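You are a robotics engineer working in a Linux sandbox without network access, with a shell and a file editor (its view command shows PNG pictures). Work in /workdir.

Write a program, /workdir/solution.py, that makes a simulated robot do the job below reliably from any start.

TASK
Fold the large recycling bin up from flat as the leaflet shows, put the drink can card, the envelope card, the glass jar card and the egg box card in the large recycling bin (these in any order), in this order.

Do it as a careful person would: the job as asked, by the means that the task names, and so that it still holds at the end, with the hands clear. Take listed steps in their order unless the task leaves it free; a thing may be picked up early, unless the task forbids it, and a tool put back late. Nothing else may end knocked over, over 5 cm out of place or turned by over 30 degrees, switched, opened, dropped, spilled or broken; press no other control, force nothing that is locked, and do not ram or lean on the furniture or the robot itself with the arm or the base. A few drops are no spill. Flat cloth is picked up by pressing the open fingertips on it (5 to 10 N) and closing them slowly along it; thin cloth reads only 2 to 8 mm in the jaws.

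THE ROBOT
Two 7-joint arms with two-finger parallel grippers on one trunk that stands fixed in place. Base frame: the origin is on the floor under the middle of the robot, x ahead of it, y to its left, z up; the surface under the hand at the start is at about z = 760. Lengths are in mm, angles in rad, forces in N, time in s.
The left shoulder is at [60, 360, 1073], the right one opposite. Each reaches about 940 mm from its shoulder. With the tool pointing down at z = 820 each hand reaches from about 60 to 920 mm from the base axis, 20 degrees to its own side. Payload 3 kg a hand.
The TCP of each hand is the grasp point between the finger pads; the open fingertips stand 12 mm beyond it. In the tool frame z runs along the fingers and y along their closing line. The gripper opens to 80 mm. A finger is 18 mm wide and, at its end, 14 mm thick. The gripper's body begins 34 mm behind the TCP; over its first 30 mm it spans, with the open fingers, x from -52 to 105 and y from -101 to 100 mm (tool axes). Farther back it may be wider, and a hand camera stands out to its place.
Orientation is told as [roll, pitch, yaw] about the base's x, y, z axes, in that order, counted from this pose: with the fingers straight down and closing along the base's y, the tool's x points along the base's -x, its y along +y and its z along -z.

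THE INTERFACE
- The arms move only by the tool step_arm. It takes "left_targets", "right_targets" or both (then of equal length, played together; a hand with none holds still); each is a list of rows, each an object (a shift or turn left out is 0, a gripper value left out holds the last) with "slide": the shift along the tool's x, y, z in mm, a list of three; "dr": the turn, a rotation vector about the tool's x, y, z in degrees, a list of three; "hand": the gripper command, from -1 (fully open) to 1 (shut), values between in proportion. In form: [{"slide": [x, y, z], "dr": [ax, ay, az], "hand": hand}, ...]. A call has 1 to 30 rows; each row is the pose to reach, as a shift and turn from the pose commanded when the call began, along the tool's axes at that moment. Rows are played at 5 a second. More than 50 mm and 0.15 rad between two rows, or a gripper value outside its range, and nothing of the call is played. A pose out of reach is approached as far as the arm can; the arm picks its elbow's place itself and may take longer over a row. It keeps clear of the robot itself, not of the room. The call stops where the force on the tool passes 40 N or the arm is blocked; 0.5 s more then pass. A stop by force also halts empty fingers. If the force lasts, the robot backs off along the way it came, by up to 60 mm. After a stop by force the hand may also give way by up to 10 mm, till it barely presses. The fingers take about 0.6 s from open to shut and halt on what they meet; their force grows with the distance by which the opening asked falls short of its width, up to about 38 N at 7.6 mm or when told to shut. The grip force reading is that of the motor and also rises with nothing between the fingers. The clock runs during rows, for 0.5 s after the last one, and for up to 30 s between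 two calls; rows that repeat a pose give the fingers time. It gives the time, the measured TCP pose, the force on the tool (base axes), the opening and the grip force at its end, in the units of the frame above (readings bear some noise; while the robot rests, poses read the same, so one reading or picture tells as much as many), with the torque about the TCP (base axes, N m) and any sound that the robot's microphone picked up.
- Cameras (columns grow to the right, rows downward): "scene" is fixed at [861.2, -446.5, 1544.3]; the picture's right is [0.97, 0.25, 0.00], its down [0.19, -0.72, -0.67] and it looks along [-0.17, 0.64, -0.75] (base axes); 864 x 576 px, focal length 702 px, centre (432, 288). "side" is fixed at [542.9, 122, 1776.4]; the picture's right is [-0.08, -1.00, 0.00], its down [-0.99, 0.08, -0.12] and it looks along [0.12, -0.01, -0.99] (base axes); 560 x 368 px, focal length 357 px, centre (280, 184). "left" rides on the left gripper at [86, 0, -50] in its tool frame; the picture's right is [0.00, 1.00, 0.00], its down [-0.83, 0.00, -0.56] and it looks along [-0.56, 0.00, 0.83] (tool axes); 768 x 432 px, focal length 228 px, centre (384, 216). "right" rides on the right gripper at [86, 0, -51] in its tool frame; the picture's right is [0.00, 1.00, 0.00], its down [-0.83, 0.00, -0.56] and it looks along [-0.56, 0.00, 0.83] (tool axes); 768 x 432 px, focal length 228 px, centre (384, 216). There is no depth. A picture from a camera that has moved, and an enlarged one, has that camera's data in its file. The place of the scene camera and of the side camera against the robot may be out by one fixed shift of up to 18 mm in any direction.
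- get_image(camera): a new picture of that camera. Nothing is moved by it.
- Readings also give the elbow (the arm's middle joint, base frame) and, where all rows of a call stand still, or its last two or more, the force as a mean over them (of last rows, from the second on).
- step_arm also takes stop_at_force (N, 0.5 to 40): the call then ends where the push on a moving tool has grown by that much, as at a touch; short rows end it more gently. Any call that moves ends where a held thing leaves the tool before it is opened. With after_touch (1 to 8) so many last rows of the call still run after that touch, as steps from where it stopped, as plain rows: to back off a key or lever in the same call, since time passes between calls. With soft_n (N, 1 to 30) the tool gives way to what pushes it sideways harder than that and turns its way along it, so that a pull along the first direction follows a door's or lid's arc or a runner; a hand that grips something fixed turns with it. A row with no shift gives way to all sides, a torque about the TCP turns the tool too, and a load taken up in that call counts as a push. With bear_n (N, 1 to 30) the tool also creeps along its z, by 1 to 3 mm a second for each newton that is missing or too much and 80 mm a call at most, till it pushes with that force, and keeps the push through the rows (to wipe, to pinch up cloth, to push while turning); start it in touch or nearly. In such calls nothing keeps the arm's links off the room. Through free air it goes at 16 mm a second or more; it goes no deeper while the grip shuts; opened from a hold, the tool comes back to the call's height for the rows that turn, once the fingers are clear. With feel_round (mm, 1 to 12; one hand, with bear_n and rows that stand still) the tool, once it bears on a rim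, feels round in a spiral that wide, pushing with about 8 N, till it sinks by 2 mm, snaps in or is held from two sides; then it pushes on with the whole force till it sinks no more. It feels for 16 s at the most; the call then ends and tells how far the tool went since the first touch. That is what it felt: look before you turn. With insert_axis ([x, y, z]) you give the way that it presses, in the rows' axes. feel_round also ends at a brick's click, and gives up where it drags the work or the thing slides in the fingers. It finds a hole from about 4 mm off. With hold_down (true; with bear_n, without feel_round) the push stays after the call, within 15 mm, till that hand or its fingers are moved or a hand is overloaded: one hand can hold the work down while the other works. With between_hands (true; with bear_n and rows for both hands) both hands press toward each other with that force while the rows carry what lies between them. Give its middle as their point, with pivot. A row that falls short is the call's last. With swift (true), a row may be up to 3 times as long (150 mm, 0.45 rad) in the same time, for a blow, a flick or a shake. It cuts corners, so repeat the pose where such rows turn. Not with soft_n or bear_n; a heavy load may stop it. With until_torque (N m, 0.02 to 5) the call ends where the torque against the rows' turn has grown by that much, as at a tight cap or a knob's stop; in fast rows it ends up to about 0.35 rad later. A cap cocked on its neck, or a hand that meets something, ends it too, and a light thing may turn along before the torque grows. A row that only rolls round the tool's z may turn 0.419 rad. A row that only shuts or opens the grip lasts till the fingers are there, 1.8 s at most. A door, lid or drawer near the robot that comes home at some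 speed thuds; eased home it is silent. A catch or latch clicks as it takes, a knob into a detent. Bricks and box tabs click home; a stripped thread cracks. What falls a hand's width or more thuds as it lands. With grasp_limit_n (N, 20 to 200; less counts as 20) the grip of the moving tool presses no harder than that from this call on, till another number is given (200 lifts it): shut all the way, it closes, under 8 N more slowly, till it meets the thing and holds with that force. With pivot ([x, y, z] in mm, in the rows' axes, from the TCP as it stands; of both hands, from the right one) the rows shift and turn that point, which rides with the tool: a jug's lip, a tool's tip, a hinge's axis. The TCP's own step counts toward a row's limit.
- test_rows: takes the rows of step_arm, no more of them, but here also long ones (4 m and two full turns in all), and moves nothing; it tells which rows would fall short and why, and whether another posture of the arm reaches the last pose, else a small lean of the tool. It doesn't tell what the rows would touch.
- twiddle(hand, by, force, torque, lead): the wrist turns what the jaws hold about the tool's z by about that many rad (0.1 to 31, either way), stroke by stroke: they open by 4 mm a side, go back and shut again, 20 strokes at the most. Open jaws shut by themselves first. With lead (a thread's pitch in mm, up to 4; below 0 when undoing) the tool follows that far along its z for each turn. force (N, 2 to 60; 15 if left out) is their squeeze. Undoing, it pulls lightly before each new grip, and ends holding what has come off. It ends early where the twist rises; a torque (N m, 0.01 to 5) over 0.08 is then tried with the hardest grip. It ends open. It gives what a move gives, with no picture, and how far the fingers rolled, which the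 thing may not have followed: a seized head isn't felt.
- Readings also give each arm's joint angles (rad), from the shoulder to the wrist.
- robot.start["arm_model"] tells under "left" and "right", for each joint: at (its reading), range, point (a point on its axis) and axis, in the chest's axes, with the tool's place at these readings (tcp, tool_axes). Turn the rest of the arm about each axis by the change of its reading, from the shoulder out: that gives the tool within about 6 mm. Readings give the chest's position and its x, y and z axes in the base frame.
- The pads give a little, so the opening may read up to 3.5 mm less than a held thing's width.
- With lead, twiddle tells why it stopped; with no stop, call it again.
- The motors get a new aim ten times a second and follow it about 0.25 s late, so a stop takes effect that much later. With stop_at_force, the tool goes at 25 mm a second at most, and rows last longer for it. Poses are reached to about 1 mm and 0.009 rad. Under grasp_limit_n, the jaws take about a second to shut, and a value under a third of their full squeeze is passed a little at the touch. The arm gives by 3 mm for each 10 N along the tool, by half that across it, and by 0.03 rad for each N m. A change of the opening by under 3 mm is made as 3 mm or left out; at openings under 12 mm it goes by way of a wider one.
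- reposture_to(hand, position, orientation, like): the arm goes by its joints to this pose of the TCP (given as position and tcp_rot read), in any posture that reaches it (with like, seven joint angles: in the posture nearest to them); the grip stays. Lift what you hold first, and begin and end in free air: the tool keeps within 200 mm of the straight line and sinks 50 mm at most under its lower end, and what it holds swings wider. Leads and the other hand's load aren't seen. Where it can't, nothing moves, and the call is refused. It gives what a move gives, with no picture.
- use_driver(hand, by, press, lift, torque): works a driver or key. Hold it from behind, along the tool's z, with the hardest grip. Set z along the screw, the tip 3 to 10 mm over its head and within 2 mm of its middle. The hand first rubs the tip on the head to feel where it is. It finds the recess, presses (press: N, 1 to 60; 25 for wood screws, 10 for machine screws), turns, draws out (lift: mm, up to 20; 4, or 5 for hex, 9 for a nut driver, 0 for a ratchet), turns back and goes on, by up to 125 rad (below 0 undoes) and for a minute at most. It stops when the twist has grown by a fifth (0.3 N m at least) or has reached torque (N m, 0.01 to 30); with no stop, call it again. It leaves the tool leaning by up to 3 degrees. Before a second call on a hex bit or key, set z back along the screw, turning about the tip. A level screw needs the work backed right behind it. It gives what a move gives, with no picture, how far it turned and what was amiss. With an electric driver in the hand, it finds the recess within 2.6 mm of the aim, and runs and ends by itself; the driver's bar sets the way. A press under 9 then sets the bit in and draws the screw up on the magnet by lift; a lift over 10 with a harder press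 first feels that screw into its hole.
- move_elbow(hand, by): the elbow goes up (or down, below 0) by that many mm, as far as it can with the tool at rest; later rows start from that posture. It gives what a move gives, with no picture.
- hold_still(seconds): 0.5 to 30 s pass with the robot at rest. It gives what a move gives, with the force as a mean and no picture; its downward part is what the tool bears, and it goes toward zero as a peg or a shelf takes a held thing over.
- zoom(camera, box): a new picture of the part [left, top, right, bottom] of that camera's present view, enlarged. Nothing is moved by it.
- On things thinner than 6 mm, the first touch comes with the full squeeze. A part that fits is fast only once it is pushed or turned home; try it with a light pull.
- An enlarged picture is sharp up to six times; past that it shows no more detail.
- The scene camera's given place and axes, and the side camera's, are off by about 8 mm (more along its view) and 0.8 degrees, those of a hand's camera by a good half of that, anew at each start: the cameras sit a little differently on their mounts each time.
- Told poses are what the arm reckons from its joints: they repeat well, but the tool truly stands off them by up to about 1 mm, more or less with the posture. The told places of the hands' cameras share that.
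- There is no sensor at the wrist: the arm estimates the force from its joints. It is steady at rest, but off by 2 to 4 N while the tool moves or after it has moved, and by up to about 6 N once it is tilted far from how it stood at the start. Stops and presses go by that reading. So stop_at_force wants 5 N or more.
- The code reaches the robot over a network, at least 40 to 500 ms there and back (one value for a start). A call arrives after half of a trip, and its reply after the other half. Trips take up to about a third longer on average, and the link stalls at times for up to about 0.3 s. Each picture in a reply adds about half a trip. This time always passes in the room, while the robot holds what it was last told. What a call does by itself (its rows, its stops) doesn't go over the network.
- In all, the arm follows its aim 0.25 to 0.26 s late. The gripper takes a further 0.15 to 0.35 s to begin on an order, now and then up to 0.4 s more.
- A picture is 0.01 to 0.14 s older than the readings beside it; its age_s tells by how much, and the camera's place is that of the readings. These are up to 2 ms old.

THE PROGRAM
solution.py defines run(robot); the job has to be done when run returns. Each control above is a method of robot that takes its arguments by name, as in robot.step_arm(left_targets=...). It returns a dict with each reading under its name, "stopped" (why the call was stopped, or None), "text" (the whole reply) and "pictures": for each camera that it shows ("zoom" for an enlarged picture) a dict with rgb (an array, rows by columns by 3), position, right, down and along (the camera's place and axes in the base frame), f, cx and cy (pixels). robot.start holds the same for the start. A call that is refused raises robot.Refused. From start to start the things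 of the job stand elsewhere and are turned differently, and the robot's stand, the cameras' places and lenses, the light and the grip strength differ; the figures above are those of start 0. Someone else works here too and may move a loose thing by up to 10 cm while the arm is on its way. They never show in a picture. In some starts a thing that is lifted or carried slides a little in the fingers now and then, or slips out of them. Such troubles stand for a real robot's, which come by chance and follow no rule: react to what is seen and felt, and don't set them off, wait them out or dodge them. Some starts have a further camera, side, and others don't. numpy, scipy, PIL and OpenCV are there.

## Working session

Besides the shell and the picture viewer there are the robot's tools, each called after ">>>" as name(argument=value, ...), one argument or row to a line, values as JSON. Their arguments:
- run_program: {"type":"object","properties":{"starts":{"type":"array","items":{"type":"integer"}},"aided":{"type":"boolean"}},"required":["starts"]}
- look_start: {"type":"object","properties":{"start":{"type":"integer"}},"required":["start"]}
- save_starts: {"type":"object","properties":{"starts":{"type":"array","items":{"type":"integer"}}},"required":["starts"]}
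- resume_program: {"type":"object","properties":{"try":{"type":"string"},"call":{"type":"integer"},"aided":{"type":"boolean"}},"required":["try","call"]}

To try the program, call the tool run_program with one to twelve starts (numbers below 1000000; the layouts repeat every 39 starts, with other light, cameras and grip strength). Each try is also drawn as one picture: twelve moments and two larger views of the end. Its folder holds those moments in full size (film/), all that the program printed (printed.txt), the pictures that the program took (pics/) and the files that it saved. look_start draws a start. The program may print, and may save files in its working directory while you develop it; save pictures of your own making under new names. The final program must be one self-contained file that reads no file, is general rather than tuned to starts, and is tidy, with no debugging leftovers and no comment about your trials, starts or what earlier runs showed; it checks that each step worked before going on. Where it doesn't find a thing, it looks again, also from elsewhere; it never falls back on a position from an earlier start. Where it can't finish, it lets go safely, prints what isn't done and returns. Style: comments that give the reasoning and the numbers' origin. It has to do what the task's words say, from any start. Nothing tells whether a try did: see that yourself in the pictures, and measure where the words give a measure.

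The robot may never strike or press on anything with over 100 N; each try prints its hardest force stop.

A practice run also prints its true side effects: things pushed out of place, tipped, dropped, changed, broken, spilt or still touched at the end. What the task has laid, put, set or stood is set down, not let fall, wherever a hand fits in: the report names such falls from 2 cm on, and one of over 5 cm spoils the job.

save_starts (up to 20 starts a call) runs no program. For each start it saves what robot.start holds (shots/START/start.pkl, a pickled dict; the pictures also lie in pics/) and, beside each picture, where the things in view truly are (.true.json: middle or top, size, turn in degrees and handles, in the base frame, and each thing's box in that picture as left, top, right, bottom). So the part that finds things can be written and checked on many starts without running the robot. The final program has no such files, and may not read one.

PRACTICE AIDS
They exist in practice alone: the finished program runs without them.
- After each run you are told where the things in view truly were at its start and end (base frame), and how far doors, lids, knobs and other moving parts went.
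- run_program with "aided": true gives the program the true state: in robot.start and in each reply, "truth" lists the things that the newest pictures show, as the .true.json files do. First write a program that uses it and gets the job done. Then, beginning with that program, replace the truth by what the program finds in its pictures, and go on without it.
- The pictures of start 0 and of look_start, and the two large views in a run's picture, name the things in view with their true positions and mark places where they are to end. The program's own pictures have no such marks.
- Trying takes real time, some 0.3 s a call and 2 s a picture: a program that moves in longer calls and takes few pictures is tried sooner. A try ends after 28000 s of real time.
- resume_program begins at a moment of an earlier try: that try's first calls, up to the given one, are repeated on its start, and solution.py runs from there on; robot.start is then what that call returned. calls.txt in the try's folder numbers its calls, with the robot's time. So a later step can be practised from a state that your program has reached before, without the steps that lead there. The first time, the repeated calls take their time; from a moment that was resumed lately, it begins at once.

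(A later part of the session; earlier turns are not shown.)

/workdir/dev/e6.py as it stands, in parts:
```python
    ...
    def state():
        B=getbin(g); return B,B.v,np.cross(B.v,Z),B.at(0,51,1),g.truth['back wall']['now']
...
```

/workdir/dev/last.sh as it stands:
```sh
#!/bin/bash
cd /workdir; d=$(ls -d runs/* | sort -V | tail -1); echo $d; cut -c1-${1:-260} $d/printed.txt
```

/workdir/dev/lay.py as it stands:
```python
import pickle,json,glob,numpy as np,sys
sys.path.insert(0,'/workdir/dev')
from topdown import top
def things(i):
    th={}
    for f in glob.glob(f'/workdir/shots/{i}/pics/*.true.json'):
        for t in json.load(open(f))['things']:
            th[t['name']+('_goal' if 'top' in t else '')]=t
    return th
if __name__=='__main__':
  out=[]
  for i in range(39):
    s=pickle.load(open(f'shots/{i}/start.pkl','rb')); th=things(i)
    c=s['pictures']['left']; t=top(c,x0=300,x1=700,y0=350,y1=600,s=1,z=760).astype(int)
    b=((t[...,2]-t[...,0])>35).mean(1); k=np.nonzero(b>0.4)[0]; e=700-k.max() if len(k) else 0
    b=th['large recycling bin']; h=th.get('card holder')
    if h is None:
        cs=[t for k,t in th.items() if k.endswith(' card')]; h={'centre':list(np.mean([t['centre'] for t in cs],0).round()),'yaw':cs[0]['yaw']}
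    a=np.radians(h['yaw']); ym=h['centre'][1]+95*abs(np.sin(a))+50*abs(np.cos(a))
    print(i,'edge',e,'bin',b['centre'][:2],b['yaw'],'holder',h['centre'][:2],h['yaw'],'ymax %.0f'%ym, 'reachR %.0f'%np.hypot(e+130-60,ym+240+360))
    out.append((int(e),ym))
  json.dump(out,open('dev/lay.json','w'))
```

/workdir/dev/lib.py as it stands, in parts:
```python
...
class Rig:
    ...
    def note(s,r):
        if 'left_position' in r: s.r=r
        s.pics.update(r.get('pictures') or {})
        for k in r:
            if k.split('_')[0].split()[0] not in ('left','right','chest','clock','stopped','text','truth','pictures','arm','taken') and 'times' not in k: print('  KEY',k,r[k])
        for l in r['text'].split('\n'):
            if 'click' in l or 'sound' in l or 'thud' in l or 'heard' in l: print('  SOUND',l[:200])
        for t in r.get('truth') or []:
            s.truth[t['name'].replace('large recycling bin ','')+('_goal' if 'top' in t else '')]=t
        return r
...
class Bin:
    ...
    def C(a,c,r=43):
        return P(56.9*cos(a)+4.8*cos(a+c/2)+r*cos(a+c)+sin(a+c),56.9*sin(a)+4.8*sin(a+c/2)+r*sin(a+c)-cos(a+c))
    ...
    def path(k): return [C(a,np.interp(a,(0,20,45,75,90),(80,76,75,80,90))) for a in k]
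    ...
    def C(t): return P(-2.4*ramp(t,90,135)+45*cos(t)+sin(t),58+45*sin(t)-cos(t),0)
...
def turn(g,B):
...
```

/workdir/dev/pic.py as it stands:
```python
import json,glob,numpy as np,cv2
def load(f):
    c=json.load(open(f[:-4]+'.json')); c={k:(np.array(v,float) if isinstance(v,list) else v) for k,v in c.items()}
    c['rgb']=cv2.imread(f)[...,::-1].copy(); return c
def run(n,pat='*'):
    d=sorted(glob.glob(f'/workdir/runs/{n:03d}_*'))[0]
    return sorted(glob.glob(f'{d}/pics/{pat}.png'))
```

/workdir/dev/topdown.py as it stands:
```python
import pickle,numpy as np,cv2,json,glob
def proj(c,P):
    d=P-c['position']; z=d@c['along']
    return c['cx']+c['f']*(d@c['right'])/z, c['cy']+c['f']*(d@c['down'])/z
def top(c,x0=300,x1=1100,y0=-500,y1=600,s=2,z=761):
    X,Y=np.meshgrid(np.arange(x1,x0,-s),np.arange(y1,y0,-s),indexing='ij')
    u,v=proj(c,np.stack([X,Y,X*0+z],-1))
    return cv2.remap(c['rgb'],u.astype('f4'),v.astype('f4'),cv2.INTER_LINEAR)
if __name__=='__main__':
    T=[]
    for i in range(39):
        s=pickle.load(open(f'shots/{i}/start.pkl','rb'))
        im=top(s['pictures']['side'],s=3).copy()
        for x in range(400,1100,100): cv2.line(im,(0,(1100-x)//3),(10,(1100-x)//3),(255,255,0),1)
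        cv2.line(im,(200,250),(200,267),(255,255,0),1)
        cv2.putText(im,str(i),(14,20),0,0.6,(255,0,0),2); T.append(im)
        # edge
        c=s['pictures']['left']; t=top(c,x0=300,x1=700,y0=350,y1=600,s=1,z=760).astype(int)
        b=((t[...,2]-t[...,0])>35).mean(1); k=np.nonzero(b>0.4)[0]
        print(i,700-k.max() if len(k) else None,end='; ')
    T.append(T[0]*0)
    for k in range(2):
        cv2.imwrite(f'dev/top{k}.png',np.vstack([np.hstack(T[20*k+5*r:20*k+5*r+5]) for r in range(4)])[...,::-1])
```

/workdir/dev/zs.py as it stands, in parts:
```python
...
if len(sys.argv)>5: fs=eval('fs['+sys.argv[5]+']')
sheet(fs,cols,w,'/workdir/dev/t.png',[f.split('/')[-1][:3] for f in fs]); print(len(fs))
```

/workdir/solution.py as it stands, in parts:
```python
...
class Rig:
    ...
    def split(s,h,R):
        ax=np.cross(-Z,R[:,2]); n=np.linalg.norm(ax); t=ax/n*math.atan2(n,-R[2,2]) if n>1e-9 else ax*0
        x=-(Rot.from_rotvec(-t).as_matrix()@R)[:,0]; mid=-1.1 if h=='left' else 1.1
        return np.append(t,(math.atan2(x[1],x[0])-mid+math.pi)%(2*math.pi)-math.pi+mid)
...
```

```bash
mkdir -p /workdir/src; cd /workdir; cat > src/a_base.py <<'E'
"""Fold the large recycling bin up from its flat blank, then put the four named cards in it.

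Lengths are in mm, angles in degrees, forces in N. The bin's frame has u along the floor (the
end at +u is the one being folded), v across it (+v faces the robot) and z up from the table.
"""
import math

import cv2
import numpy as np
from scipy.optimize import least_squares
from scipy.spatial.transform import Rotation

TABLE = 760.0
UP = np.array([0.0, 0.0, 1.0])
AHEAD = np.array([1.0, 0.0, 0.0])
LEFT = np.array([0.0, 1.0, 0.0])

# The gripper, from the robot's description.
TIP = 12.0                      # the fingertips stand this far beyond the TCP
FINGER = 14.0                   # a finger's thickness at its end
OPEN = 80.0

# The blank, measured in rectified pictures: distances of its creases and edges from the middle.
SHEET = 2.0
WALL_HINGE, WALL_EDGE = 51.0, 107.0                             # long walls, along v
EAR_HINGE = 73.4                                                # their ears, along u
END_HINGE, TOP_HINGE, INNER_HINGE, END_EDGE = 75.8, 132.7, 137.5, 193.0   # end flaps, along u


class Trouble(Exception):
    """A step has failed for good."""


# ---------------------------------------------------------------------------------- geometry

def cos(angle):
    return math.cos(math.radians(angle))


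def sin(angle):
    return math.sin(math.radians(angle))


def ramp(x, start, end):
    """0 up to start, 1 from end on, linear in between."""
    return min(1.0, max(0.0, (x - start) / (end - start)))


def steps(start, end, most):
    """Even steps of at most `most` that leave start and arrive at end."""
    return np.linspace(start, end, max(1, math.ceil(abs(end - start) / most)) + 1)[1:]


def wrap(angle, period=360.0):
    return (angle + period / 2) % period - period / 2


def turned(axis, angle):
    """The matrix of a turn about an axis."""
    axis = np.asarray(axis, float)
    return Rotation.from_rotvec(axis / np.linalg.norm(axis) * math.radians(angle)).as_matrix()


def pointing_down(camera_side, lean_toward=None, lean=0.0):
    """Tool axes: fingers down, the camera on the given side, the hand's top leaning if asked."""
    axes = np.column_stack([camera_side, np.cross(-UP, camera_side), -UP])
    return turned(np.cross(UP, lean_toward), lean) @ axes if lean else axes


class Frame:
    """A place on the table with its axes u and v."""

    def __init__(self, x, y, yaw):
        self.origin = np.array([x, y, TABLE])
        self.axes = turned(UP, yaw)
        self.u, self.v = self.axes[:, 0], self.axes[:, 1]

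    def at(self, u, v, z=0.0):
        return self.origin + self.axes @ np.array([u, v, z], float)

    def local(self, point):
        return (point - self.origin) @ self.axes


E
cat > src/b_vision.py <<'E'
# ------------------------------------------------------------------------------------ vision
# Colours are told by ratios, which shade and exposure leave alone. Red/green and blue/green are
# about 0.55 and 0.68 on the bin, 0.66 and 1.38 on the table, 1.25 and 0.68 on the wooden holder;
# the cameras' colour casts move them by up to 0.1.

def is_green(rgb):
    red, green, blue = np.moveaxis(rgb, -1, 0)
    return (red < 0.8 * green) & (blue < 0.92 * green) & (green > 12)


def is_blue(rgb):
    red, green, blue = np.moveaxis(rgb, -1, 0)
    return (red < 0.88 * green) & (blue > 1.15 * green) & (blue > 40)


def is_wood(rgb):
    red, green, blue = np.moveaxis(rgb, -1, 0)
    return (red > 1.07 * green) & (red < 1.6 * green) & (blue < 0.88 * green) & (red > 25)


class View:
    """A picture with its camera. `mount` is that camera's own error: a shift, then a turn."""

    def __init__(self, picture, mount):
        self.rgb = cv2.GaussianBlur(np.asarray(picture["rgb"], np.float32), (0, 0), 0.6)
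        self.position = np.array(picture["position"], float)
        self.axes = np.array([picture["right"], picture["down"], picture["along"]], float)
        self.focal = picture["f"]
        self.centre = np.array([picture["cx"], picture["cy"]]) - 0.5
        self.mount = mount

    def project(self, points):
        local = (points - self.position) @ self.axes.T - self.mount[:3]
        local = local @ Rotation.from_rotvec(self.mount[3:], degrees=True).as_matrix()
        return self.centre + self.focal * local[..., :2] / np.maximum(local[..., 2:], 10.0)

    def sample(self, pixels, image=None):
        """The picture (or an image of its size) at a 2-d array of pixels; zero outside it."""
        pixels = pixels.astype(np.float32)
        image = self.rgb if image is None else image
        return cv2.remap(image, pixels[..., 0], pixels[..., 1], cv2.INTER_LINEAR)


def table_grid(xs, ys, height=0.0):
    """Points over the table, with x down the rows and y along them."""
    return np.stack(np.broadcast_arrays(xs[:, None], ys[None, :], TABLE + height), -1)


class Thing:
    """A thing of convex plates and one colour, followed by its outline in the pictures.

    `state` holds its place (x, y, yaw) and the angles of its hinges, if it has any.
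    """
    thickness = colour = None

    def __init__(self):
        self.state = {"x": 0.0, "y": 0.0, "yaw": 0.0}

    @property
    def frame(self):
        return Frame(self.state["x"], self.state["y"], self.state["yaw"])

    def plates(self):
        """For each plate, its corners on the lower and on the upper face, as (2, corners, 3)."""
        raise NotImplementedError

    def slab(self, outline):
        return np.array([[(u, v, z) for u, v in outline] for z in (0.0, self.thickness)])

    def silhouette(self, view):
        mask = np.zeros(view.rgb.shape[:2], np.float32)
        for plate in self.plates().values():
            corners = np.round(view.project(plate.reshape(-1, 3)) * 16).astype(np.int32)
            cv2.fillConvexPoly(mask, cv2.convexHull(corners), 1.0, shift=4)
        return mask

    def outline(self, view):
        """Points, 3 mm apart, of the plates' edges that lie on the silhouette in this view.

        Gives their weights over all plates' corners (so that they move with the state), their
        outward normals in the picture and their plates' names.
        """
        plates = self.plates()
        total = sum(plate.size // 3 for plate in plates.values())
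        weights, normals, names, first = [], [], [], 0
        for name, plate in plates.items():
            count, pixels = plate.shape[1], view.project(plate)
            for i in range(count):
                j = (i + 1) % count
                along = (pixels[:, j] - pixels[:, i]).sum(0)
                normal = np.array([along[1], -along[0]]) / (np.linalg.norm(along) + 1e-9)
                if normal @ (pixels[:, [i, j]].mean((0, 1)) - pixels.mean((0, 1))) < 0:
                    normal = -normal
                face = first + count * np.argmax(pixels[:, [i, j]].sum(1) @ normal)
                length = np.linalg.norm(plate[0, j] - plate[0, i])
                for share in np.arange(2.5, length - 2.0, 3.0) / length:
                    weights.append(np.zeros(total))
                    weights[-1][[face + i, face + j]] = 1 - share, share
                    normals.append(normal)
                    names.append(name)
            first += 2 * count
        weights, normals = np.array(weights), np.array(normals)
        pixels = view.project(weights @ self.corners())
        beyond = pixels[:, None] + normals[:, None] * np.array([2.0, 4.0])[:, None]
        keep = view.sample(beyond, self.silhouette(view)).max(1) < 0.5
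        keep &= ((pixels > 4) & (pixels < np.array(view.rgb.shape[1::-1]) - 5)).all(1)
        return weights[keep], normals[keep], np.array(names)[keep]

    def corners(self):
        return np.vstack([plate.reshape(-1, 3) for plate in self.plates().values()])

    def edge_offsets(self, view, pixels, normals, reach):
        """How far along each normal the thing's colour ends (pixels); nan where it doesn't."""
        offsets = np.arange(-reach - 2.5, reach + 2.6, 0.5)
        strips = view.sample(pixels[:, None] + normals[:, None] * offsets[:, None])
        own = self.colour(strips)
        contrast = np.linalg.norm(strips[:, 6:-2] - strips[:, 2:-6], axis=-1)
        score = contrast * (own[:, :-8] & ~own[:, 8:]) / (1 + (offsets[4:-4] / reach) ** 2)
        best = np.clip(score.argmax(1), 1, score.shape[1] - 2)
        before, peak, after = (contrast[np.arange(len(best)), best + k] for k in (-1, 0, 1))
        vertex = np.clip((after - before) / np.maximum(2 * (2 * peak - before - after), 1e-3), -1, 1)
        return np.where(score.max(1) > 6, offsets[4:-4][best] + 0.5 * vertex, np.nan)

    def agreement(self, view, plate=""):
        """The share of the outline (of the plates named so) that the picture bears out."""
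        weights, normals, names = self.outline(view)
        mine = np.char.startswith(names, plate) if len(names) else []
        if np.sum(mine) < 6:
            return 0.0
        pixels = view.project(weights[mine] @ self.corners())
        return float(np.mean(np.abs(self.edge_offsets(view, pixels, normals[mine], 3)) < 1.6))

    def fit(self, views, hinges=(), mounts=(), reaches=(12, 6, 3, 2)):
        """Move the thing, the named hinges and the given mounts till the outlines agree."""
        keys = ["x", "y", "yaw", *hinges]
        start = np.concatenate([[self.state[key] for key in keys], *mounts])
        # Weak pulls keep what the pictures don't show in place; mounts are off by 4 mm and 0.5 deg.
        rest = np.concatenate([start[:len(keys)], np.zeros(6 * len(mounts))])
        spread = np.array([10.0] * len(keys) + ([4.0] * 3 + [0.5] * 3) * len(mounts))

        def take(values):
            self.state.update(zip(keys, map(float, values)))
            for i, mount in enumerate(mounts):
                mount[:] = values[len(keys) + 6 * i:][:6]

        def misfit(values):
            take(values)
            corners = self.corners()
            return np.concatenate([(values - rest) / spread] + [
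                ((view.project(weights @ corners) - found) * normals).sum(1)
                for view, weights, normals, found in edges])

        for reach in reaches:
            edges = []
            for view in views:
                weights, normals, _ = self.outline(view)
                if len(weights):
                    pixels = view.project(weights @ self.corners())
                    offsets = self.edge_offsets(view, pixels, normals, reach)
                    ok = ~np.isnan(offsets)
                    edges.append((view, weights[ok], normals[ok], (pixels + normals * offsets[:, None])[ok]))
            start = least_squares(misfit, start, loss="cauchy", f_scale=reach / 4, max_nfev=12).x
            take(start)
        return min(self.agreement(view) for view in views)

    def search(self, views, xs, ys, yaws):
        """Put the thing where its colour best fills its footprint and ends at the rim."""
        cell = xs[1] - xs[0]
        shown = np.zeros((len(xs), len(ys)), np.float32)
        for view in views:      # a part hidden in one view counts if another shows it
            pixels = view.project(table_grid(xs, ys, self.thickness))
            shown = np.maximum(shown, self.colour(view.sample(pixels)))
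        self.state.update(x=0.0, y=0.0, yaw=0.0)
        footprints = [plate.reshape(-1, 3)[:, :2] for plate in self.plates().values()]
        half = int(max(np.linalg.norm(plate, axis=1).max() for plate in footprints) / cell) + 6
        best = -1.0
        for yaw in yaws:
            inside = np.zeros((2 * half + 1,) * 2, np.uint8)
            for plate in footprints:
                cells = (plate @ turned(UP, yaw)[:2, :2].T)[:, ::-1] / cell + half
                cv2.fillConvexPoly(inside, cv2.convexHull(np.round(cells).astype(np.int32)), 1)
            rim = cv2.dilate(inside, np.ones((9, 9), np.uint8)) - inside
            kernel = (inside / inside.sum() - rim / rim.sum()).astype(np.float32)
            score = cv2.filter2D(shown, -1, kernel, borderType=cv2.BORDER_CONSTANT)
            row, column = np.unravel_index(score.argmax(), score.shape)
            if score[row, column] > best:
                best = float(score[row, column])
                place = dict(x=float(xs[row]), y=float(ys[column]), yaw=float(yaw))
        self.state.update(place)
        return best


def sign_name(*signs):
    return "".join("+" if sign > 0 else "-" for sign in signs)


class Bin(Thing):
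    """The blank. Hinges are named by their signs along u and v: 'wall+', 'ear+-', 'inner-'."""
    thickness, colour = SHEET, staticmethod(is_green)
    FLOOR = [(END_HINGE, WALL_HINGE), (-END_HINGE, WALL_HINGE), (-END_HINGE, -WALL_HINGE), (END_HINGE, -WALL_HINGE)]
    WALL = [(EAR_HINGE, WALL_HINGE), (EAR_HINGE, WALL_EDGE), (-EAR_HINGE, WALL_EDGE), (-EAR_HINGE, WALL_HINGE)]
    EAR = [(EAR_HINGE, 52.5), (117.0, 52.5), (120.3, 56.0), (120.3, 89.5), (95.5, 104.5), (EAR_HINGE, 105.5)]
    END = {"outer": (END_HINGE, 51.5, TOP_HINGE, 51.5),     # from u, half width, to u, half width
           "top": (TOP_HINGE, 48.4, INNER_HINGE, 48.4),
           "inner": (INNER_HINGE, 48.4, END_EDGE, 45.3)}

    def __init__(self):
        super().__init__()
        for s in "+-":
            self.state.update({part + s: 0.0 for part in ("wall", "ear+", "ear-", *self.END)})

    def plates(self):
        def fold(points, name, axis, through):
            through = np.array([*through, SHEET / 2])
            return (points - through) @ turned(axis, self.state[name]).T + through

        plates = {"floor": self.slab(self.FLOOR)}
        for s in (1, -1):
            wall = "wall" + sign_name(s)
            plates[wall] = fold(self.slab(self.WALL) * (1, s, 1), wall, (s, 0, 0), (0, s * WALL_HINGE))
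            for e in (1, -1):
                ear = "ear" + sign_name(e, s)
                points = fold(self.slab(self.EAR) * (e, s, 1), ear, (0, -e, 0), (e * EAR_HINGE, 0))
                plates[ear] = fold(points, wall, (s, 0, 0), (0, s * WALL_HINGE))
            chain = []
            for part, (u0, half0, u1, half1) in self.END.items():
                chain.insert(0, (part + sign_name(s), (0, -s, 0), (s * u0, 0)))
                points = self.slab([(u0, half0), (u1, half1), (u1, -half1), (u0, -half0)]) * (s, 1, 1)
                for hinge in chain:
                    points = fold(points, *hinge)
                plates[part + sign_name(s)] = points
        frame = self.frame
        return {name: frame.origin + points @ frame.axes.T for name, points in plates.items()}


class Holder(Thing):
    """The wooden block in which the cards stand."""
    thickness, colour = 18.0, staticmethod(is_wood)

    def plates(self):
        frame = self.frame
        return {"block": frame.origin + self.slab([(95, 50), (-95, 50), (-95, -50), (95, -50)]) @ frame.axes.T}


E
cat > dev/v.py <<'E'
import sys,time,pickle,json; sys.path.insert(0,'/workdir/dev')
import glob
for f in sorted(glob.glob('/workdir/src/[a-y]_*.py')): exec(compile(open(f).read(),f,'exec'))
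from pic import load; from pic import run as pics
np.set_printoptions(precision=2,suppress=True,linewidth=200)
def draw(th,view,reach=3,s=2):
    im=cv2.resize(view.rgb.astype(np.uint8),None,fx=s,fy=s,interpolation=cv2.INTER_CUBIC)
    w,n,_=th.outline(view)
    if len(w):
        p=view.project(w@th.corners()); o=th.edge_offsets(view,p,n,reach)
        for q,k in zip(p,o):
            cv2.circle(im,tuple(np.round((q+.5)*s-.5).astype(int)),1,(255,255,0) if abs(k)<1.6 else (255,0,0),-1)
    return im[...,::-1]
def grid(ims,cols,path='/workdir/dev/t.png'):
    ims=list(ims)+[ims[0]*0]*(-len(ims)%cols)
    cv2.imwrite(path,np.vstack([np.hstack(ims[i:i+cols]) for i in range(0,len(ims),cols)]))
E
cat > dev/t1.py <<'E'
exec(open('/workdir/dev/v.py').read())
mL,mR=np.zeros(6),np.zeros(6)
V=[View(load(f),mL) for f in pics(40,'0[0-2][1-9]_left')+pics(40,'020_left')]
b=Bin(); t=time.time()
print(b.search(V[:3],np.arange(300,1000,4.),np.arange(-300,600,4.),range(0,180,4)),b.state['x'],b.state['y'],b.state['yaw'],time.time()-t)
for vs in (V[:1],V[:2],V[:3],V):
    mL[:]=0; t=time.time()
    b.fit(vs[:1]); q=b.fit(vs,mounts=[mL])
    print(len(vs),'%.2f'%q,np.array([b.state[k] for k in ('x','y','yaw')]),mL,'%.1f s'%(time.time()-t))
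for v in V:
    q=b.fit([v],reaches=(3,2)); print('%.2f'%q,np.array([b.state[k] for k in ('x','y','yaw')]))
# residuals per plate edge
b.fit(V,reaches=(3,2))
import collections; D=collections.defaultdict(list)
for v in V:
    w,n,names=b.outline(v); P=w@b.corners(); p=v.project(P); o=b.edge_offsets(v,p,n,3)
    for wi,ni,Pi,oi,nm in zip(w,n,P,o,names):
        if np.isnan(oi): continue
        idx=np.nonzero(wi)[0]; C=b.corners(); d=C[idx[1]]-C[idx[0]]; d/=np.linalg.norm(d); m=np.cross(d,UP)
        sc=abs((v.project(Pi+m)-v.project(Pi))@ni)
        l=np.abs(b.frame.local(C[idx])[:,:2]).round(1); key=(nm.rstrip('+-'),tuple(sorted(map(tuple,l.tolist()))))
        D[key].append((oi/sc,oi,*np.abs(b.frame.local(Pi)[:2])))
for k,x in D.items():
    x=np.array(x); print(k,len(x),'mm %.2f px %.2f sd %.2f'%(np.median(x[:,0]),np.median(x[:,1]),x[:,1].std()))
grid([draw(b,v,s=1) for v in V[:4]],2)
E
python dev/t1.py
```

```text
0.9364478588104248 632.0 208.0 88.0 0.11504936218261719
1 0.88 [636.22 199.23  88.46] [ 0.12  0.21 -4.13 -0.88 -0.46 -0.09] 0.2 s
2 0.88 [633.3  206.74  88.33] [-2.36 -3.03 -8.44 -0.39 -0.56 -0.01] 0.2 s
3 0.88 [633.49 206.66  88.65] [-3.45 -3.44 -8.23 -0.47 -0.33 -0.25] 0.3 s
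8 0.88 [633.55 206.75  88.64] [-3.18 -2.8  -8.49 -0.36 -0.38 -0.27] 0.5 s
0.88 [633.51 206.72  88.65]
1.00 [633.36 206.62  88.65]
0.89 [633.62 206.63  88.62]
0.92 [633.38 206.98  88.68]
0.93 [633.53 206.77  88.61]
1.00 [633.73 206.88  88.61]
0.99 [634.19 206.65  88.72]
1.00 [633.34 206.66  88.67]
('wall', ((73.4, 107.0), (73.4, 107.0))) 660 mm 0.49 px 0.42 sd 0.36
('ear', ((120.3, 56.0), (120.3, 89.5))) 290 mm -0.38 px -0.34 sd 0.26
('ear', ((95.5, 104.5), (120.3, 89.5))) 234 mm 0.14 px 0.11 sd 0.30
('ear', ((73.4, 105.5), (95.5, 104.5))) 156 mm 0.13 px 0.11 sd 0.27
('outer', ((75.8, 51.5), (132.7, 51.5))) 107 mm 0.13 px 0.11 sd 0.34
('top', ((132.7, 48.4), (137.5, 48.4))) 28 mm 0.10 px 0.08 sd 0.33
('inner', ((137.5, 48.4), (193.0, 45.3))) 511 mm 0.12 px 0.10 sd 0.35
('inner', ((193.0, 45.3), (193.0, 45.3))) 349 mm -0.30 px -0.27 sd 0.28
('outer', ((132.7, 51.5), (132.7, 51.5))) 2 mm -0.86 px -0.33 sd 0.17
('wall', ((73.4, 51.0), (73.4, 107.0))) 2 mm 1.51 px 1.16 sd 0.16
('ear', ((117.0, 52.5), (120.3, 56.0))) 5 mm -0.80 px -1.50 sd 0.82
```

```bash
cd /workdir; sed -i 's/WALL_HINGE, WALL_EDGE = 51.0, 107.0 /WALL_HINGE, WALL_EDGE = 51.0, 107.4 /; s/137.5, 193.0 /137.5, 192.8 /' src/a_base.py; sed -i 's/(120.3, 56.0), (120.3, 89.5)/(120.0, 56.0), (120.0, 89.7)/' src/b_vision.py; python - <<'E'
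exec(open('/workdir/dev/v.py').read())
from lay import things
ims=[]
for i in (0,7,13,15,11,19,29,38):
    s=pickle.load(open(f'shots/{i}/start.pkl','rb')); b=things(i)['large recycling bin']['centre']
    v=View(s['pictures']['left'],np.zeros(6))
    xs=np.arange(b[0]+270,b[0]-190,-1.); ys=np.arange(b[1]+200,b[1]-260,-1.)
    im=v.sample(v.project(table_grid(xs,ys,1))).astype(np.uint8)[...,::-1].copy(); cv2.putText(im,str(i),(5,20),0,.7,(0,0,255),2); ims.append(im)
grid(ims,4)
E
```

```text
(no output)
```

View /workdir/dev/t.png

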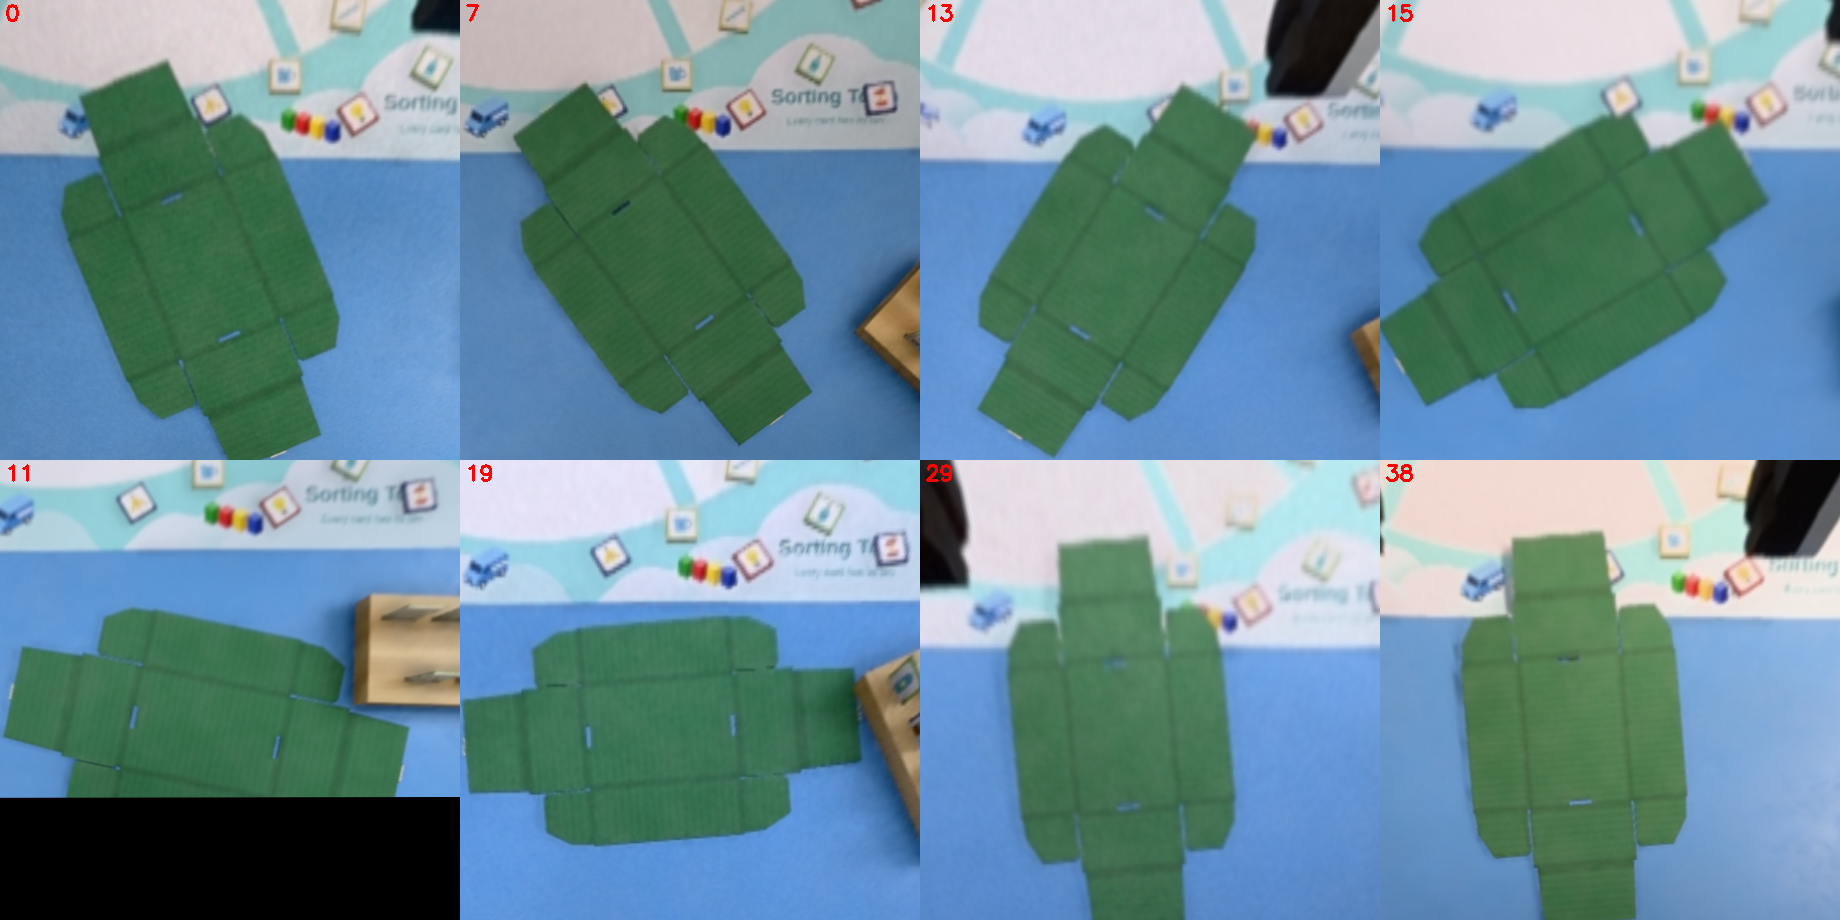

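```bash
cd /workdir; python - <<'E'
import sys; sys.path.insert(0,'dev')
from lay import things
import collections,json
L=json.load(open('dev/lay.json'))
N=collections.Counter()
for i in range(39):
    th=things(i); b=th['large recycling bin']
    for k in th:
        if 'recycling bin' not in k: N[k]+=1
    an=[(k[20:],t['now']) for k,t in th.items() if abs(t.get('now',0))>0.5]
    if b['tilt'] or an or b['centre'][2]!=761: print(i,b['centre'],b['tilt'],b['foot_top_z'],an)
print(N)
for i in (0,7,13,38):
    print(i,L[i],[(k,t['centre']) for k,t in things(i).items() if 'recycling bin' not in k and t.get('centre',[0,0,0])[2]<770])
print(things(0)['drink can card'])
E
```

```text
7 [633.0, 70.0, 762.0] 1 [760.0, 764.0] []
13 [636.0, 174.0, 761.0] 0 [760.0, 763.0] [('right outer wall', 0.6)]
15 [738.0, 172.0, 762.0] 1 [760.0, 764.0] []
20 [670.0, 137.0, 761.0] 0 [760.0, 763.0] [('left outer wall', 0.7), ('left wall top', 0.7), ('left inner wall', 0.7)]
21 [589.0, 225.0, 762.0] 1 [760.0, 764.0] []
22 [747.0, 343.0, 762.0] 1 [761.0, 764.0] []
25 [599.0, 113.0, 763.0] 1 [760.0, 765.0] []
29 [659.0, 117.0, 762.0] 1 [760.0, 764.0] [('right outer wall', 0.6)]
30 [681.0, 96.0, 763.0] 1 [761.0, 765.0] []
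31 [702.0, 229.0, 762.0] 1 [760.0, 764.0] []
37 [573.0, 141.0, 763.0] 1 [761.0, 765.0] []
38 [584.0, 306.0, 762.0] 0 [760.0, 763.0] []
Counter({'drink can card': 39, 'envelope card': 39, 'glass jar card': 39, 'egg box card': 39, 'tea bag card': 35, 'glue tube card': 35, 'card holder': 31, 'sweet wrapper card': 29, 'banana peel card': 3})
0 [426, -11.965878421547536] []
7 [442, -136.42148034305387] []
13 [429, -61.65485521512771] [('card holder', [572.0, -169.0, 769.0])]
38 [380, -51.50173397499347] [('card holder', [585.0, -158.0, 769.0])]
{'name': 'drink can card', 'centre': [608.0, -171.0, 786.0], 'size': [30.0, 30.0, 3.0], 'yaw': 82.0, 'tilt': 90, 'foot_top_z': [771.0, 801.0], 'box': [0, 184, 26, 198]}
```

```bash
cd /workdir; cat > src/c_hand.py <<'E'
# ------------------------------------------------------------------------------------- hands

class Hand:
    """One arm, moved by poses in the base frame: (position, tool axes, opening or None)."""

    def __init__(self, robot, name, readings):
        self.robot, self.name = robot, name
        self.readings = readings        # the newest of all readings, shared by both hands
        self.mount = np.zeros(6)
        self.clicked = False
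        self.lost = False               # the robot told that a held thing left the fingers

    @property
    def position(self):
        return np.array(self.readings[self.name + "_position"], float)

    @property
    def axes(self):
        turn = Rotation.from_euler("xyz", self.readings[self.name + "_tcp_rot"])
        return turn.as_matrix() @ pointing_down(-AHEAD)

    @property
    def width(self):
        return self.readings[self.name + "_width"]

    def note(self, reply):
        self.readings.update(reply)
        self.clicked |= "click" in str(reply.get("heard", ""))
        return reply

    def view(self):
        return View(self.robot.get_image(camera=self.name)["pictures"][self.name], self.mount)

    def wait(self, seconds):
        self.note(self.robot.hold_still(seconds=seconds))

    def row(self, position, axes, opening):
        turn = Rotation.from_matrix(self.axes.T @ axes).as_rotvec(degrees=True)
        row = {"slide": ((position - self.position) @ self.axes).tolist(), "dr": turn.tolist()}
        if opening is not None:
            row["hand"] = float(np.clip(1 - 2 * opening / OPEN, -1, 1))
        return row

    def play(self, poses, **options):
        """Go through poses, five a second. False if a force or the arm's reach ended it early."""
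        poses = list(poses)
        while poses:
            rows = [self.row(*pose) for pose in poses[:30]]
            stop = self.note(self.robot.step_arm(**{self.name + "_targets": rows}, **options))["stopped"]
            if stop and "held thing left" in stop:
                # Card that folds away under the fingers sets this off as well, so go on.
                self.lost = True
                done = max(1, int(stop.split()[3]) - 1)
                poses = self.line([poses[done]], mm=20) + poses[done + 1:] if done < len(poses) else []
                continue
            if stop or ("bear_n" not in options and np.linalg.norm(self.position - poses[len(rows) - 1][0]) > 10):
                return False
            poses = poses[30:]
        return True

    def lean_and_yaw(self, axes):
        """The tool's lean (a level rotation vector) and its yaw, unwrapped to the wrist's range."""
        axis = np.cross(-UP, axes[:, 2])
        lean = axis * math.atan2(np.linalg.norm(axis), -axes[2, 2]) / (np.linalg.norm(axis) + 1e-12)
        x, y, _ = -Rotation.from_rotvec(-lean).apply(axes[:, 0])
        middle = -62.0 if self.name == "left" else 62.0
        return np.append(np.degrees(lean), middle + wrap(math.degrees(math.atan2(y, x)) - middle))

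    def line(self, poses, mm=40.0, degrees=7.5):
        """Poses along straight lines from where the hand is through the given ones."""
        position, angles, path = self.position, self.lean_and_yaw(self.axes), []
        for goal, axes, opening in poses:
            shift, turn = goal - position, self.lean_and_yaw(axes) - angles
            for share in steps(0, 1, 1 / max(1, np.linalg.norm(shift) / mm, np.linalg.norm(turn) / degrees)):
                now = angles + turn * share
                lean = Rotation.from_rotvec(now[:3], degrees=True).as_matrix()
                path.append((position + shift * share, lean @ turned(UP, now[3]) @ pointing_down(-AHEAD), opening))
            position, angles = goal, angles + turn
        return path

    def go(self, *poses, mm=40.0, **options):
        return self.play(self.line(poses, mm), **options)

    def shifted(self, shift, opening=None):
        return self.position + shift, self.axes, opening

    def touch_down(self, depth):
        """Sink slowly till the fingertips meet something; tell whether they did."""
        return not self.go(self.shifted(-UP * depth), mm=1.5, stop_at_force=6)


E
cat > dev/dbg.py <<'E'
# ---- dev only
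import json
np.set_printoptions(precision=1,suppress=True,linewidth=200)
TRUTH={}
class Spy:
    def __init__(s,robot):
        s._r=robot; s.start=robot.start; s.Refused=robot.Refused; s.last=robot.start; s._note(robot.start)
    def _note(s,r):
        if 'clock' in r and 'left_position' in r: s.last=r
        if r.get('truth'):
            TRUTH.clear()
            for t in r['truth']: TRUTH[t['name'].replace('large recycling bin ','')+('_goal' if 'top' in t else '')]=t
        if r.get('heard'): print('  [heard %s t=%.0f]'%(r['heard'],r['clock']))
        if r.get('stopped') and 'as much as was asked' not in r['stopped']: print('  [STOP t=%.0f %s]'%(r['clock'],r['stopped'][:80]))
        for l in r['text'].split('\n'):
            if 'short' in l or 'reach' in l: print('  [t=%.0f %s]'%(r.get('clock',0),l[:200]))
        return r
    def __getattr__(s,k):
        f=getattr(s._r,k)
        return lambda **a: s._note(f(**a))
    def show(s,tag=''):
        r=s.last; print(tag,'t=%.1f'%r['clock'],*['%s p=%s F=%s w=%.1f'%(h[0],np.array(r[h+'_position']),np.array(r[h+'_force']),r[h+'_width']) for h in('left','right')])
def true_bin():
    b=TRUTH.get('large recycling bin',{})
    return 'true %s %s %s '%(b.get('centre'),b.get('yaw'),b.get('tilt'))+' '.join('%s=%.0f'%(''.join(w[0] for w in k.split()),v['now']) for k,v in sorted(TRUTH.items()) if abs(v.get('now',0))>1.5)
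def seen(b): return ' '.join('%s=%.1f'%kv for kv in b.state.items() if abs(kv[1])>1e-6)
E
cat > dev/mk.sh <<'E'
#!/bin/bash
cd /workdir; if [ -z "$1" ]; then cat src/[a-z]_*.py > solution.py; else cat src/[a-y]_*.py dev/dbg.py "$@" > solution.py; fi; python -m py_compile solution.py
E
cat > dev/e25.py <<'E'
def run(robot):
    g=Spy(robot); rd=dict(robot.start); L=Hand(g,'left',rd); R=Hand(g,'right',rd)
    b=Bin(); b.state.update(x=634,y=206,yaw=89)
    def look():
        F=b.frame; L.go((F.at(0,0,220),pointing_down(-AHEAD),80)); v=L.view()
        b.search([v],np.arange(300,1000,4.),np.arange(-300,700,4.),range(0,180,4)); q=b.fit([v]); return np.array([b.state[k] for k in('x','y','yaw')])
    p0=look(); print(p0,true_bin())
    for k,(N,mm,w,lean,sh,rot) in enumerate(((6,10,80,0,(-60,0),0),(15,10,80,0,(0,60),0),(6,30,80,0,(0,60),0),(6,3,80,0,(0,-60),0),(10,20,80,0,(0,0),30),(10,20,80,15,(0,-60),0),(10,20,80,15,(0,0),-30),(3,20,80,0,(0,60),0))):
        F=b.frame; A=pointing_down(F.v,F.v,lean)
        L.go((F.at(0,0,60),A,w),(F.at(0,0,18),A,w))
        L.play([L.shifted(0*UP,w)]*3,bear_n=N); g.show('down')
        L.go((L.position+np.array([*sh,0]),turned(UP,rot)@A,w),mm=mm,bear_n=N); g.show('dragged')
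        L.go(L.shifted(UP*50))
        p=look(); print('=====',N,mm,w,lean,sh,rot,'->',p-p0,true_bin()); p0=p
E
dev/mk.sh dev/e25.py
```

```text
(no output)
```

>>> run_program(
  starts=[17],
  aided=true,
)

```text
start 17: the program ran to its end; ended at 66 s after 50 calls; force stops 4, the hardest at 40 N; side effects: none; picture: runs/041_start17/film.png
truly, at the start (base frame, mm): large recycling bin middle [634.0, 206.0, 761.0], turned 89.0 degrees; drink can card middle [639.0, -148.0, 786.0], turned -113.0 degrees; large recycling bin top [630.0, 206.0, 762.0], turned 89.0 degrees; envelope card middle [603.0, -233.0, 786.0], turned -113.0 degrees; glass jar card middle [681.0, -191.0, 786.0], turned -113.0 degrees; egg box card middle [645.0, -276.0, 786.0], turned -113.0 degrees; large recycling bin back wall middle [554.0, 208.0, 761.0], turned to -0.0 degrees (shut 90.0, open 0.0); large recycling bin left back ear middle [554.0, 113.0, 761.0], turned to 0.0 degrees (shut 90.0, open 0.0); large recycling bin left outer wall middle [631.0, 102.0, 761.0], turned to 0.0 degrees (shut 90.0, open 0.0); large recycling bin left wall top middle [631.0, 71.0, 761.0], turned to -0.0 degrees (shut 90.0, open 0.0); large recycling bin front wall middle [714.0, 204.0, 761.0], turned to -0.0 degrees (shut 90.0, open 0.0); large recycling bin right back ear middle [559.0, 304.0, 761.0], turned to -0.0 degrees (shut 90.0, open 0.0); large recycling bin left front ear middle [709.0, 109.0, 761.0], turned to -0.0 degrees (shut 90.0, open 0.0); large recycling bin right outer wall middle [637.0, 311.0, 761.0], turned to 0.0 degrees (shut 90.0, open 0.0); large recycling bin left inner wall middle [630.0, 41.0, 761.0], turned to -0.0 degrees (shut 90.0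, open 0.0); glue tube card middle [663.0, -234.0, 786.0], turned -113.0 degrees
truly, at the end (base frame, mm): large recycling bin middle [618.0, 206.0, 761.0], turned 86.0 degrees; drink can card middle [639.0, -148.0, 786.0], turned -113.0 degrees; large recycling bin top [614.0, 206.0, 762.0], turned 86.0 degrees; envelope card middle [603.0, -233.0, 786.0], turned -113.0 degrees; glass jar card middle [681.0, -191.0, 786.0], turned -113.0 degrees; egg box card middle [645.0, -276.0, 786.0], turned -113.0 degrees; large recycling bin front wall middle [698.0, 200.0, 761.0], turned to 0.2 degrees (shut 90.0, open 0.0); large recycling bin back wall middle [539.0, 211.0, 761.0], turned to 0.2 degrees (shut 90.0, open 0.0); large recycling bin left outer wall middle [612.0, 101.0, 761.0], turned to 0.0 degrees (shut 90.0, open 0.0); large recycling bin left front ear middle [690.0, 105.0, 761.0], turned to 0.3 degrees (shut 90.0, open 0.0); large recycling bin left back ear middle [534.0, 115.0, 761.0], turned to 0.2 degrees (shut 90.0, open 0.0); large recycling bin left wall top middle [610.0, 71.0, 761.0], turned to 0.0 degrees (shut 90.0, open 0.0); large recycling bin right outer wall middle [625.0, 310.0, 761.0], turned to -0.0 degrees (shut 90.0, open 0.0); large recycling bin right front ear middle [702.0, 296.0, 761.0], turned to 0.3 degrees (shut 90.0, open 0.0); large recycling bin right back ear middle [547.0, 306.0, 761.0], turned to 0.3 degrees (shut 90.0, open 0.0); large recycling bin left inner wall middle [608.0, 41.0, 761.0], turned to -0.0 degrees (shut 90.0, open 0.0)
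truly, parts that move: large recycling bin back wall turns from 90 (shut) to 0 (open) degrees: -0 at the start, -0 to 0.3 on the way, 0.2 at the end; large recycling bin left back ear turns from 90 (shut) to 0 (open) degrees: 0 at the start, 0 to 0.2 on the way, 0.2 at the end; large recycling bin left outer wall turns from 90 (shut) to 0 (open) degrees: 0 at the start, 0 to 0.2 on the way, 0 at the end; large recycling bin left wall top turns from 90 (shut) to 0 (open) degrees: -0 at the start, -0.1 to -0 on the way, 0 at the end; large recycling bin front wall turns from 90 (shut) to 0 (open) degrees: -0 at the start, -0 to 0.3 on the way, 0.2 at the end; large recycling bin right back ear turns from 90 (shut) to 0 (open) degrees: -0 at the start, -0 to 0.3 on the way, 0.3 at the end; large recycling bin left front ear turns from 90 (shut) to 0 (open) degrees: -0 at the start, -0 to 0.3 on the way, 0.3 at the end; large recycling bin right outer wall turns from 90 (shut) to 0 (open) degrees: 0 at the start, 0 to 0.2 on the way, -0 at the end
t at 40 N (th]
down t=12.6 l p=[612.1 207.3 774.8] F=[-0.6 -0.6 -1.1] w=79.9 r p=[ 619.6 -238.8 1062.1] F=[ 0.5  0.5 -0.8] w=79.9
  [STOP t=14 stopped in row 4 (left hand): the force on the tool passed its limit at 40 N (th]
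dragged t=13.9 l p=[614.9 222.6 774.6] F=[ 0.  -0.8  0.3] w=79.9 r p=[ 619.7 -238.6 1062.1] F=[ 0.1  0.5 -0.4] w=79.9
===== 15 10 80 0 (0, 60) 0 -> [5.4 7.5 1. ] true [613.0, 213.0, 761.0] 88.0 0 
down t=20.2 l p=[618.  216.6 774.6] F=[-2.4 -0.1  7.5] w=79.9 r p=[ 619.4 -238.8 1062.3] F=[-0.3  1.1  0.2] w=79.9
  [STOP t=21 stopped in row 3 (left hand): the force on the tool passed its limit at 40 N (th]
dragged t=21.4 l p=[617.8 235.3 774.8] F=[ 0.  -1.9  0.6] w=79.9 r p=[ 619.5 -238.7 1062. ] F=[-0.6  1.4 -0.5] w=79.9
===== 6 30 80 0 (0, 60) 0 -> [ 0.3  8.8 -0.1] true [614.0, 222.0, 761.0] 88.0 0 
down t=27.4 l p=[617.6 225.  774.5] F=[-3.8  0.2  8.7] w=79.9 r p=[ 619.3 -238.8 1062.3] F=[-0.1 -0.3  0.3] w=79.9
dragged t=32.0 l p=[617.  165.8 774.5] F=[-0.7  2.4  6.3] w=79.9 r p=[ 619.4 -238.8 1062.3] F=[-0.1 -0.2  0.6] w=79.9
===== 6 3 80 0 (0, -60) 0 -> [  3.2 -23.6  -0. ] true [617.0, 198.0, 761.0] 88.0 0 
down t=38.4 l p=[620.5 201.2 774.6] F=[-3.5  1.   9.8] w=79.9 r p=[ 619.3 -238.8 1062.3] F=[0.2 0.9 0.6] w=79.9
dragged t=40.1 l p=[621.8 200.9 774.5] F=[ 0.3 -0.7 10.6] w=79.9 r p=[ 619.4 -238.8 1062.3] F=[-0.4  0.9 -0.2] w=79.9
===== 10 20 80 0 (0, 0) 30 -> [-0.7 -1.2  3.6] true [615.0, 197.0, 761.0] 92.0 0 
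down t=46.5 l p=[622.1 198.3 776.2] F=[-0.8 -1.6  8. ] w=79.9 r p=[ 619.5 -238.8 1062.2] F=[0.  0.8 0.6] w=79.9
  [STOP t=48 stopped in row 3 (left hand): the force on the tool passed its limit at 40 N (th]
dragged t=47.7 l p=[623.7 173.5 776.7] F=[ 0.6 -0.3  0.3] w=79.9 r p=[ 619.4 -239.2 1062.2] F=[-0.3  0.4  0.3] w=79.9
===== 10 20 80 15 (0, -60) 0 -> [  3.2 -17.    0. ] true [619.0, 179.0, 761.0] 92.0 0 
down t=53.9 l p=[626.2 182.6 776.2] F=[-2.6 -1.3  8.2] w=79.9 r p=[ 619.4 -238.9 1062.3] F=[-0.6  1.1  0.2] w=79.9
dragged t=55.5 l p=[627.6 181.8 776.3] F=[ 0.3 -1.3 11. ] w=79.9 r p=[ 619.3 -238.9 1062.3] F=[0.5 0.8 0.3] w=79.9
===== 10 20 80 15 (0, 0) -30 -> [-1.7  7.1 -5.8] true [617.0, 182.0, 761.0] 86.0 0 
down t=62.0 l p=[621.9 190.1 774.9] F=[-0.7 -0.6  0.9] w=79.9 r p=[ 619.5 -238.8 1062.2] F=[ 0.7  0.3 -0.5] w=79.9
dragged t=63.2 l p=[621.7 250.4 774.6] F=[-2.  -3.5  5.8] w=79.9 r p=[ 619.5 -238.9 1062.2] F=[ 0.3 -0.2 -0.2] w=79.9
===== 3 20 80 0 (0, 60) 0 -> [ 1.  23.9 -0.3] true [618.0, 206.0, 761.0] 86.0 0
```

```bash
cd /workdir; dev/last.sh 200
```

```text
runs/041_start17
[638.9 208.6  88.8] true [634.0, 206.0, 761.0] 89.0 0 
down t=4.5 l p=[639.7 208.3 774.5] F=[-1.4  0.2  4.9] w=79.9 r p=[ 619.5 -238.8 1062.2] F=[ 0.2  0.5 -0.6] w=79.9
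dragged t=6.4 l p=[579.5 208.4 774.6] F=[ 2.5 -0.7  6.1] w=79.9 r p=[ 619.5 -238.8 1062.2] F=[ 0.6  0.2 -0.3] w=79.9
===== 6 10 80 0 (-60, 0) 0 -> [-26.5  -0.2  -1.2] true [611.0, 206.0, 761.0] 88.0 0 
  [STOP t=13 stopped in row 2 (left hand): the force on the tool passed its limit at 40 N (th]
down t=12.6 l p=[612.1 207.3 774.8] F=[-0.6 -0.6 -1.1] w=79.9 r p=[ 619.6 -238.8 1062.1] F=[ 0.5  0.5 -0.8] w=79.9
  [STOP t=14 stopped in row 4 (left hand): the force on the tool passed its limit at 40 N (th]
dragged t=13.9 l p=[614.9 222.6 774.6] F=[ 0.  -0.8  0.3] w=79.9 r p=[ 619.7 -238.6 1062.1] F=[ 0.1  0.5 -0.4] w=79.9
===== 15 10 80 0 (0, 60) 0 -> [5.4 7.5 1. ] true [613.0, 213.0, 761.0] 88.0 0 
down t=20.2 l p=[618.  216.6 774.6] F=[-2.4 -0.1  7.5] w=79.9 r p=[ 619.4 -238.8 1062.3] F=[-0.3  1.1  0.2] w=79.9
  [STOP t=21 stopped in row 3 (left hand): the force on the tool passed its limit at 40 N (th]
dragged t=21.4 l p=[617.8 235.3 774.8] F=[ 0.  -1.9  0.6] w=79.9 r p=[ 619.5 -238.7 1062. ] F=[-0.6  1.4 -0.5] w=79.9
===== 6 30 80 0 (0, 60) 0 -> [ 0.3  8.8 -0.1] true [614.0, 222.0, 761.0] 88.0 0 
down t=27.4 l p=[617.6 225.  774.5] F=[-3.8  0.2  8.7] w=79.9 r p=[ 619.3 -238.8 1062.3] F=[-0.1 -0.3  0.3] w=79.9
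dragged t=32.0 l p=[617.  165.8 774.5] F=[-0.7  2.4  6.3] w=79.9 r p=[ 619.4 -238.8 1062.3] F=[-0.1 -0.2  0.6] w=79.9
===== 6 3 80 0 (0, -60) 0 -> [  3.2 -23.6  -0. ] true [617.0, 198.0, 761.0] 88.0 0 
down t=38.4 l p=[620.5 201.2 774.6] F=[-3.5  1.   9.8] w=79.9 r p=[ 619.3 -238.8 1062.3] F=[0.2 0.9 0.6] w=79.9
dragged t=40.1 l p=[621.8 200.9 774.5] F=[ 0.3 -0.7 10.6] w=79.9 r p=[ 619.4 -238.8 1062.3] F=[-0.4  0.9 -0.2] w=79.9
===== 10 20 80 0 (0, 0) 30 -> [-0.7 -1.2  3.6] true [615.0, 197.0, 761.0] 92.0 0 
down t=46.5 l p=[622.1 198.3 776.2] F=[-0.8 -1.6  8. ] w=79.9 r p=[ 619.5 -238.8 1062.2] F=[0.  0.8 0.6] w=79.9
  [STOP t=48 stopped in row 3 (left hand): the force on the tool passed its limit at 40 N (th]
dragged t=47.7 l p=[623.7 173.5 776.7] F=[ 0.6 -0.3  0.3] w=79.9 r p=[ 619.4 -239.2 1062.2] F=[-0.3  0.4  0.3] w=79.9
===== 10 20 80 15 (0, -60) 0 -> [  3.2 -17.    0. ] true [619.0, 179.0, 761.0] 92.0 0 
down t=53.9 l p=[626.2 182.6 776.2] F=[-2.6 -1.3  8.2] w=79.9 r p=[ 619.4 -238.9 1062.3] F=[-0.6  1.1  0.2] w=79.9
dragged t=55.5 l p=[627.6 181.8 776.3] F=[ 0.3 -1.3 11. ] w=79.9 r p=[ 619.3 -238.9 1062.3] F=[0.5 0.8 0.3] w=79.9
===== 10 20 80 15 (0, 0) -30 -> [-1.7  7.1 -5.8] true [617.0, 182.0, 761.0] 86.0 0 
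down t=62.0 l p=[621.9 190.1 774.9] F=[-0.7 -0.6  0.9] w=79.9 r p=[ 619.5 -238.8 1062.2] F=[ 0.7  0.3 -0.5] w=79.9
dragged t=63.2 l p=[621.7 250.4 774.6] F=[-2.  -3.5  5.8] w=79.9 r p=[ 619.5 -238.9 1062.2] F=[ 0.3 -0.2 -0.2] w=79.9
===== 3 20 80 0 (0, 60) 0 -> [ 1.  23.9 -0.3] true [618.0, 206.0, 761.0] 86.0 0 
```

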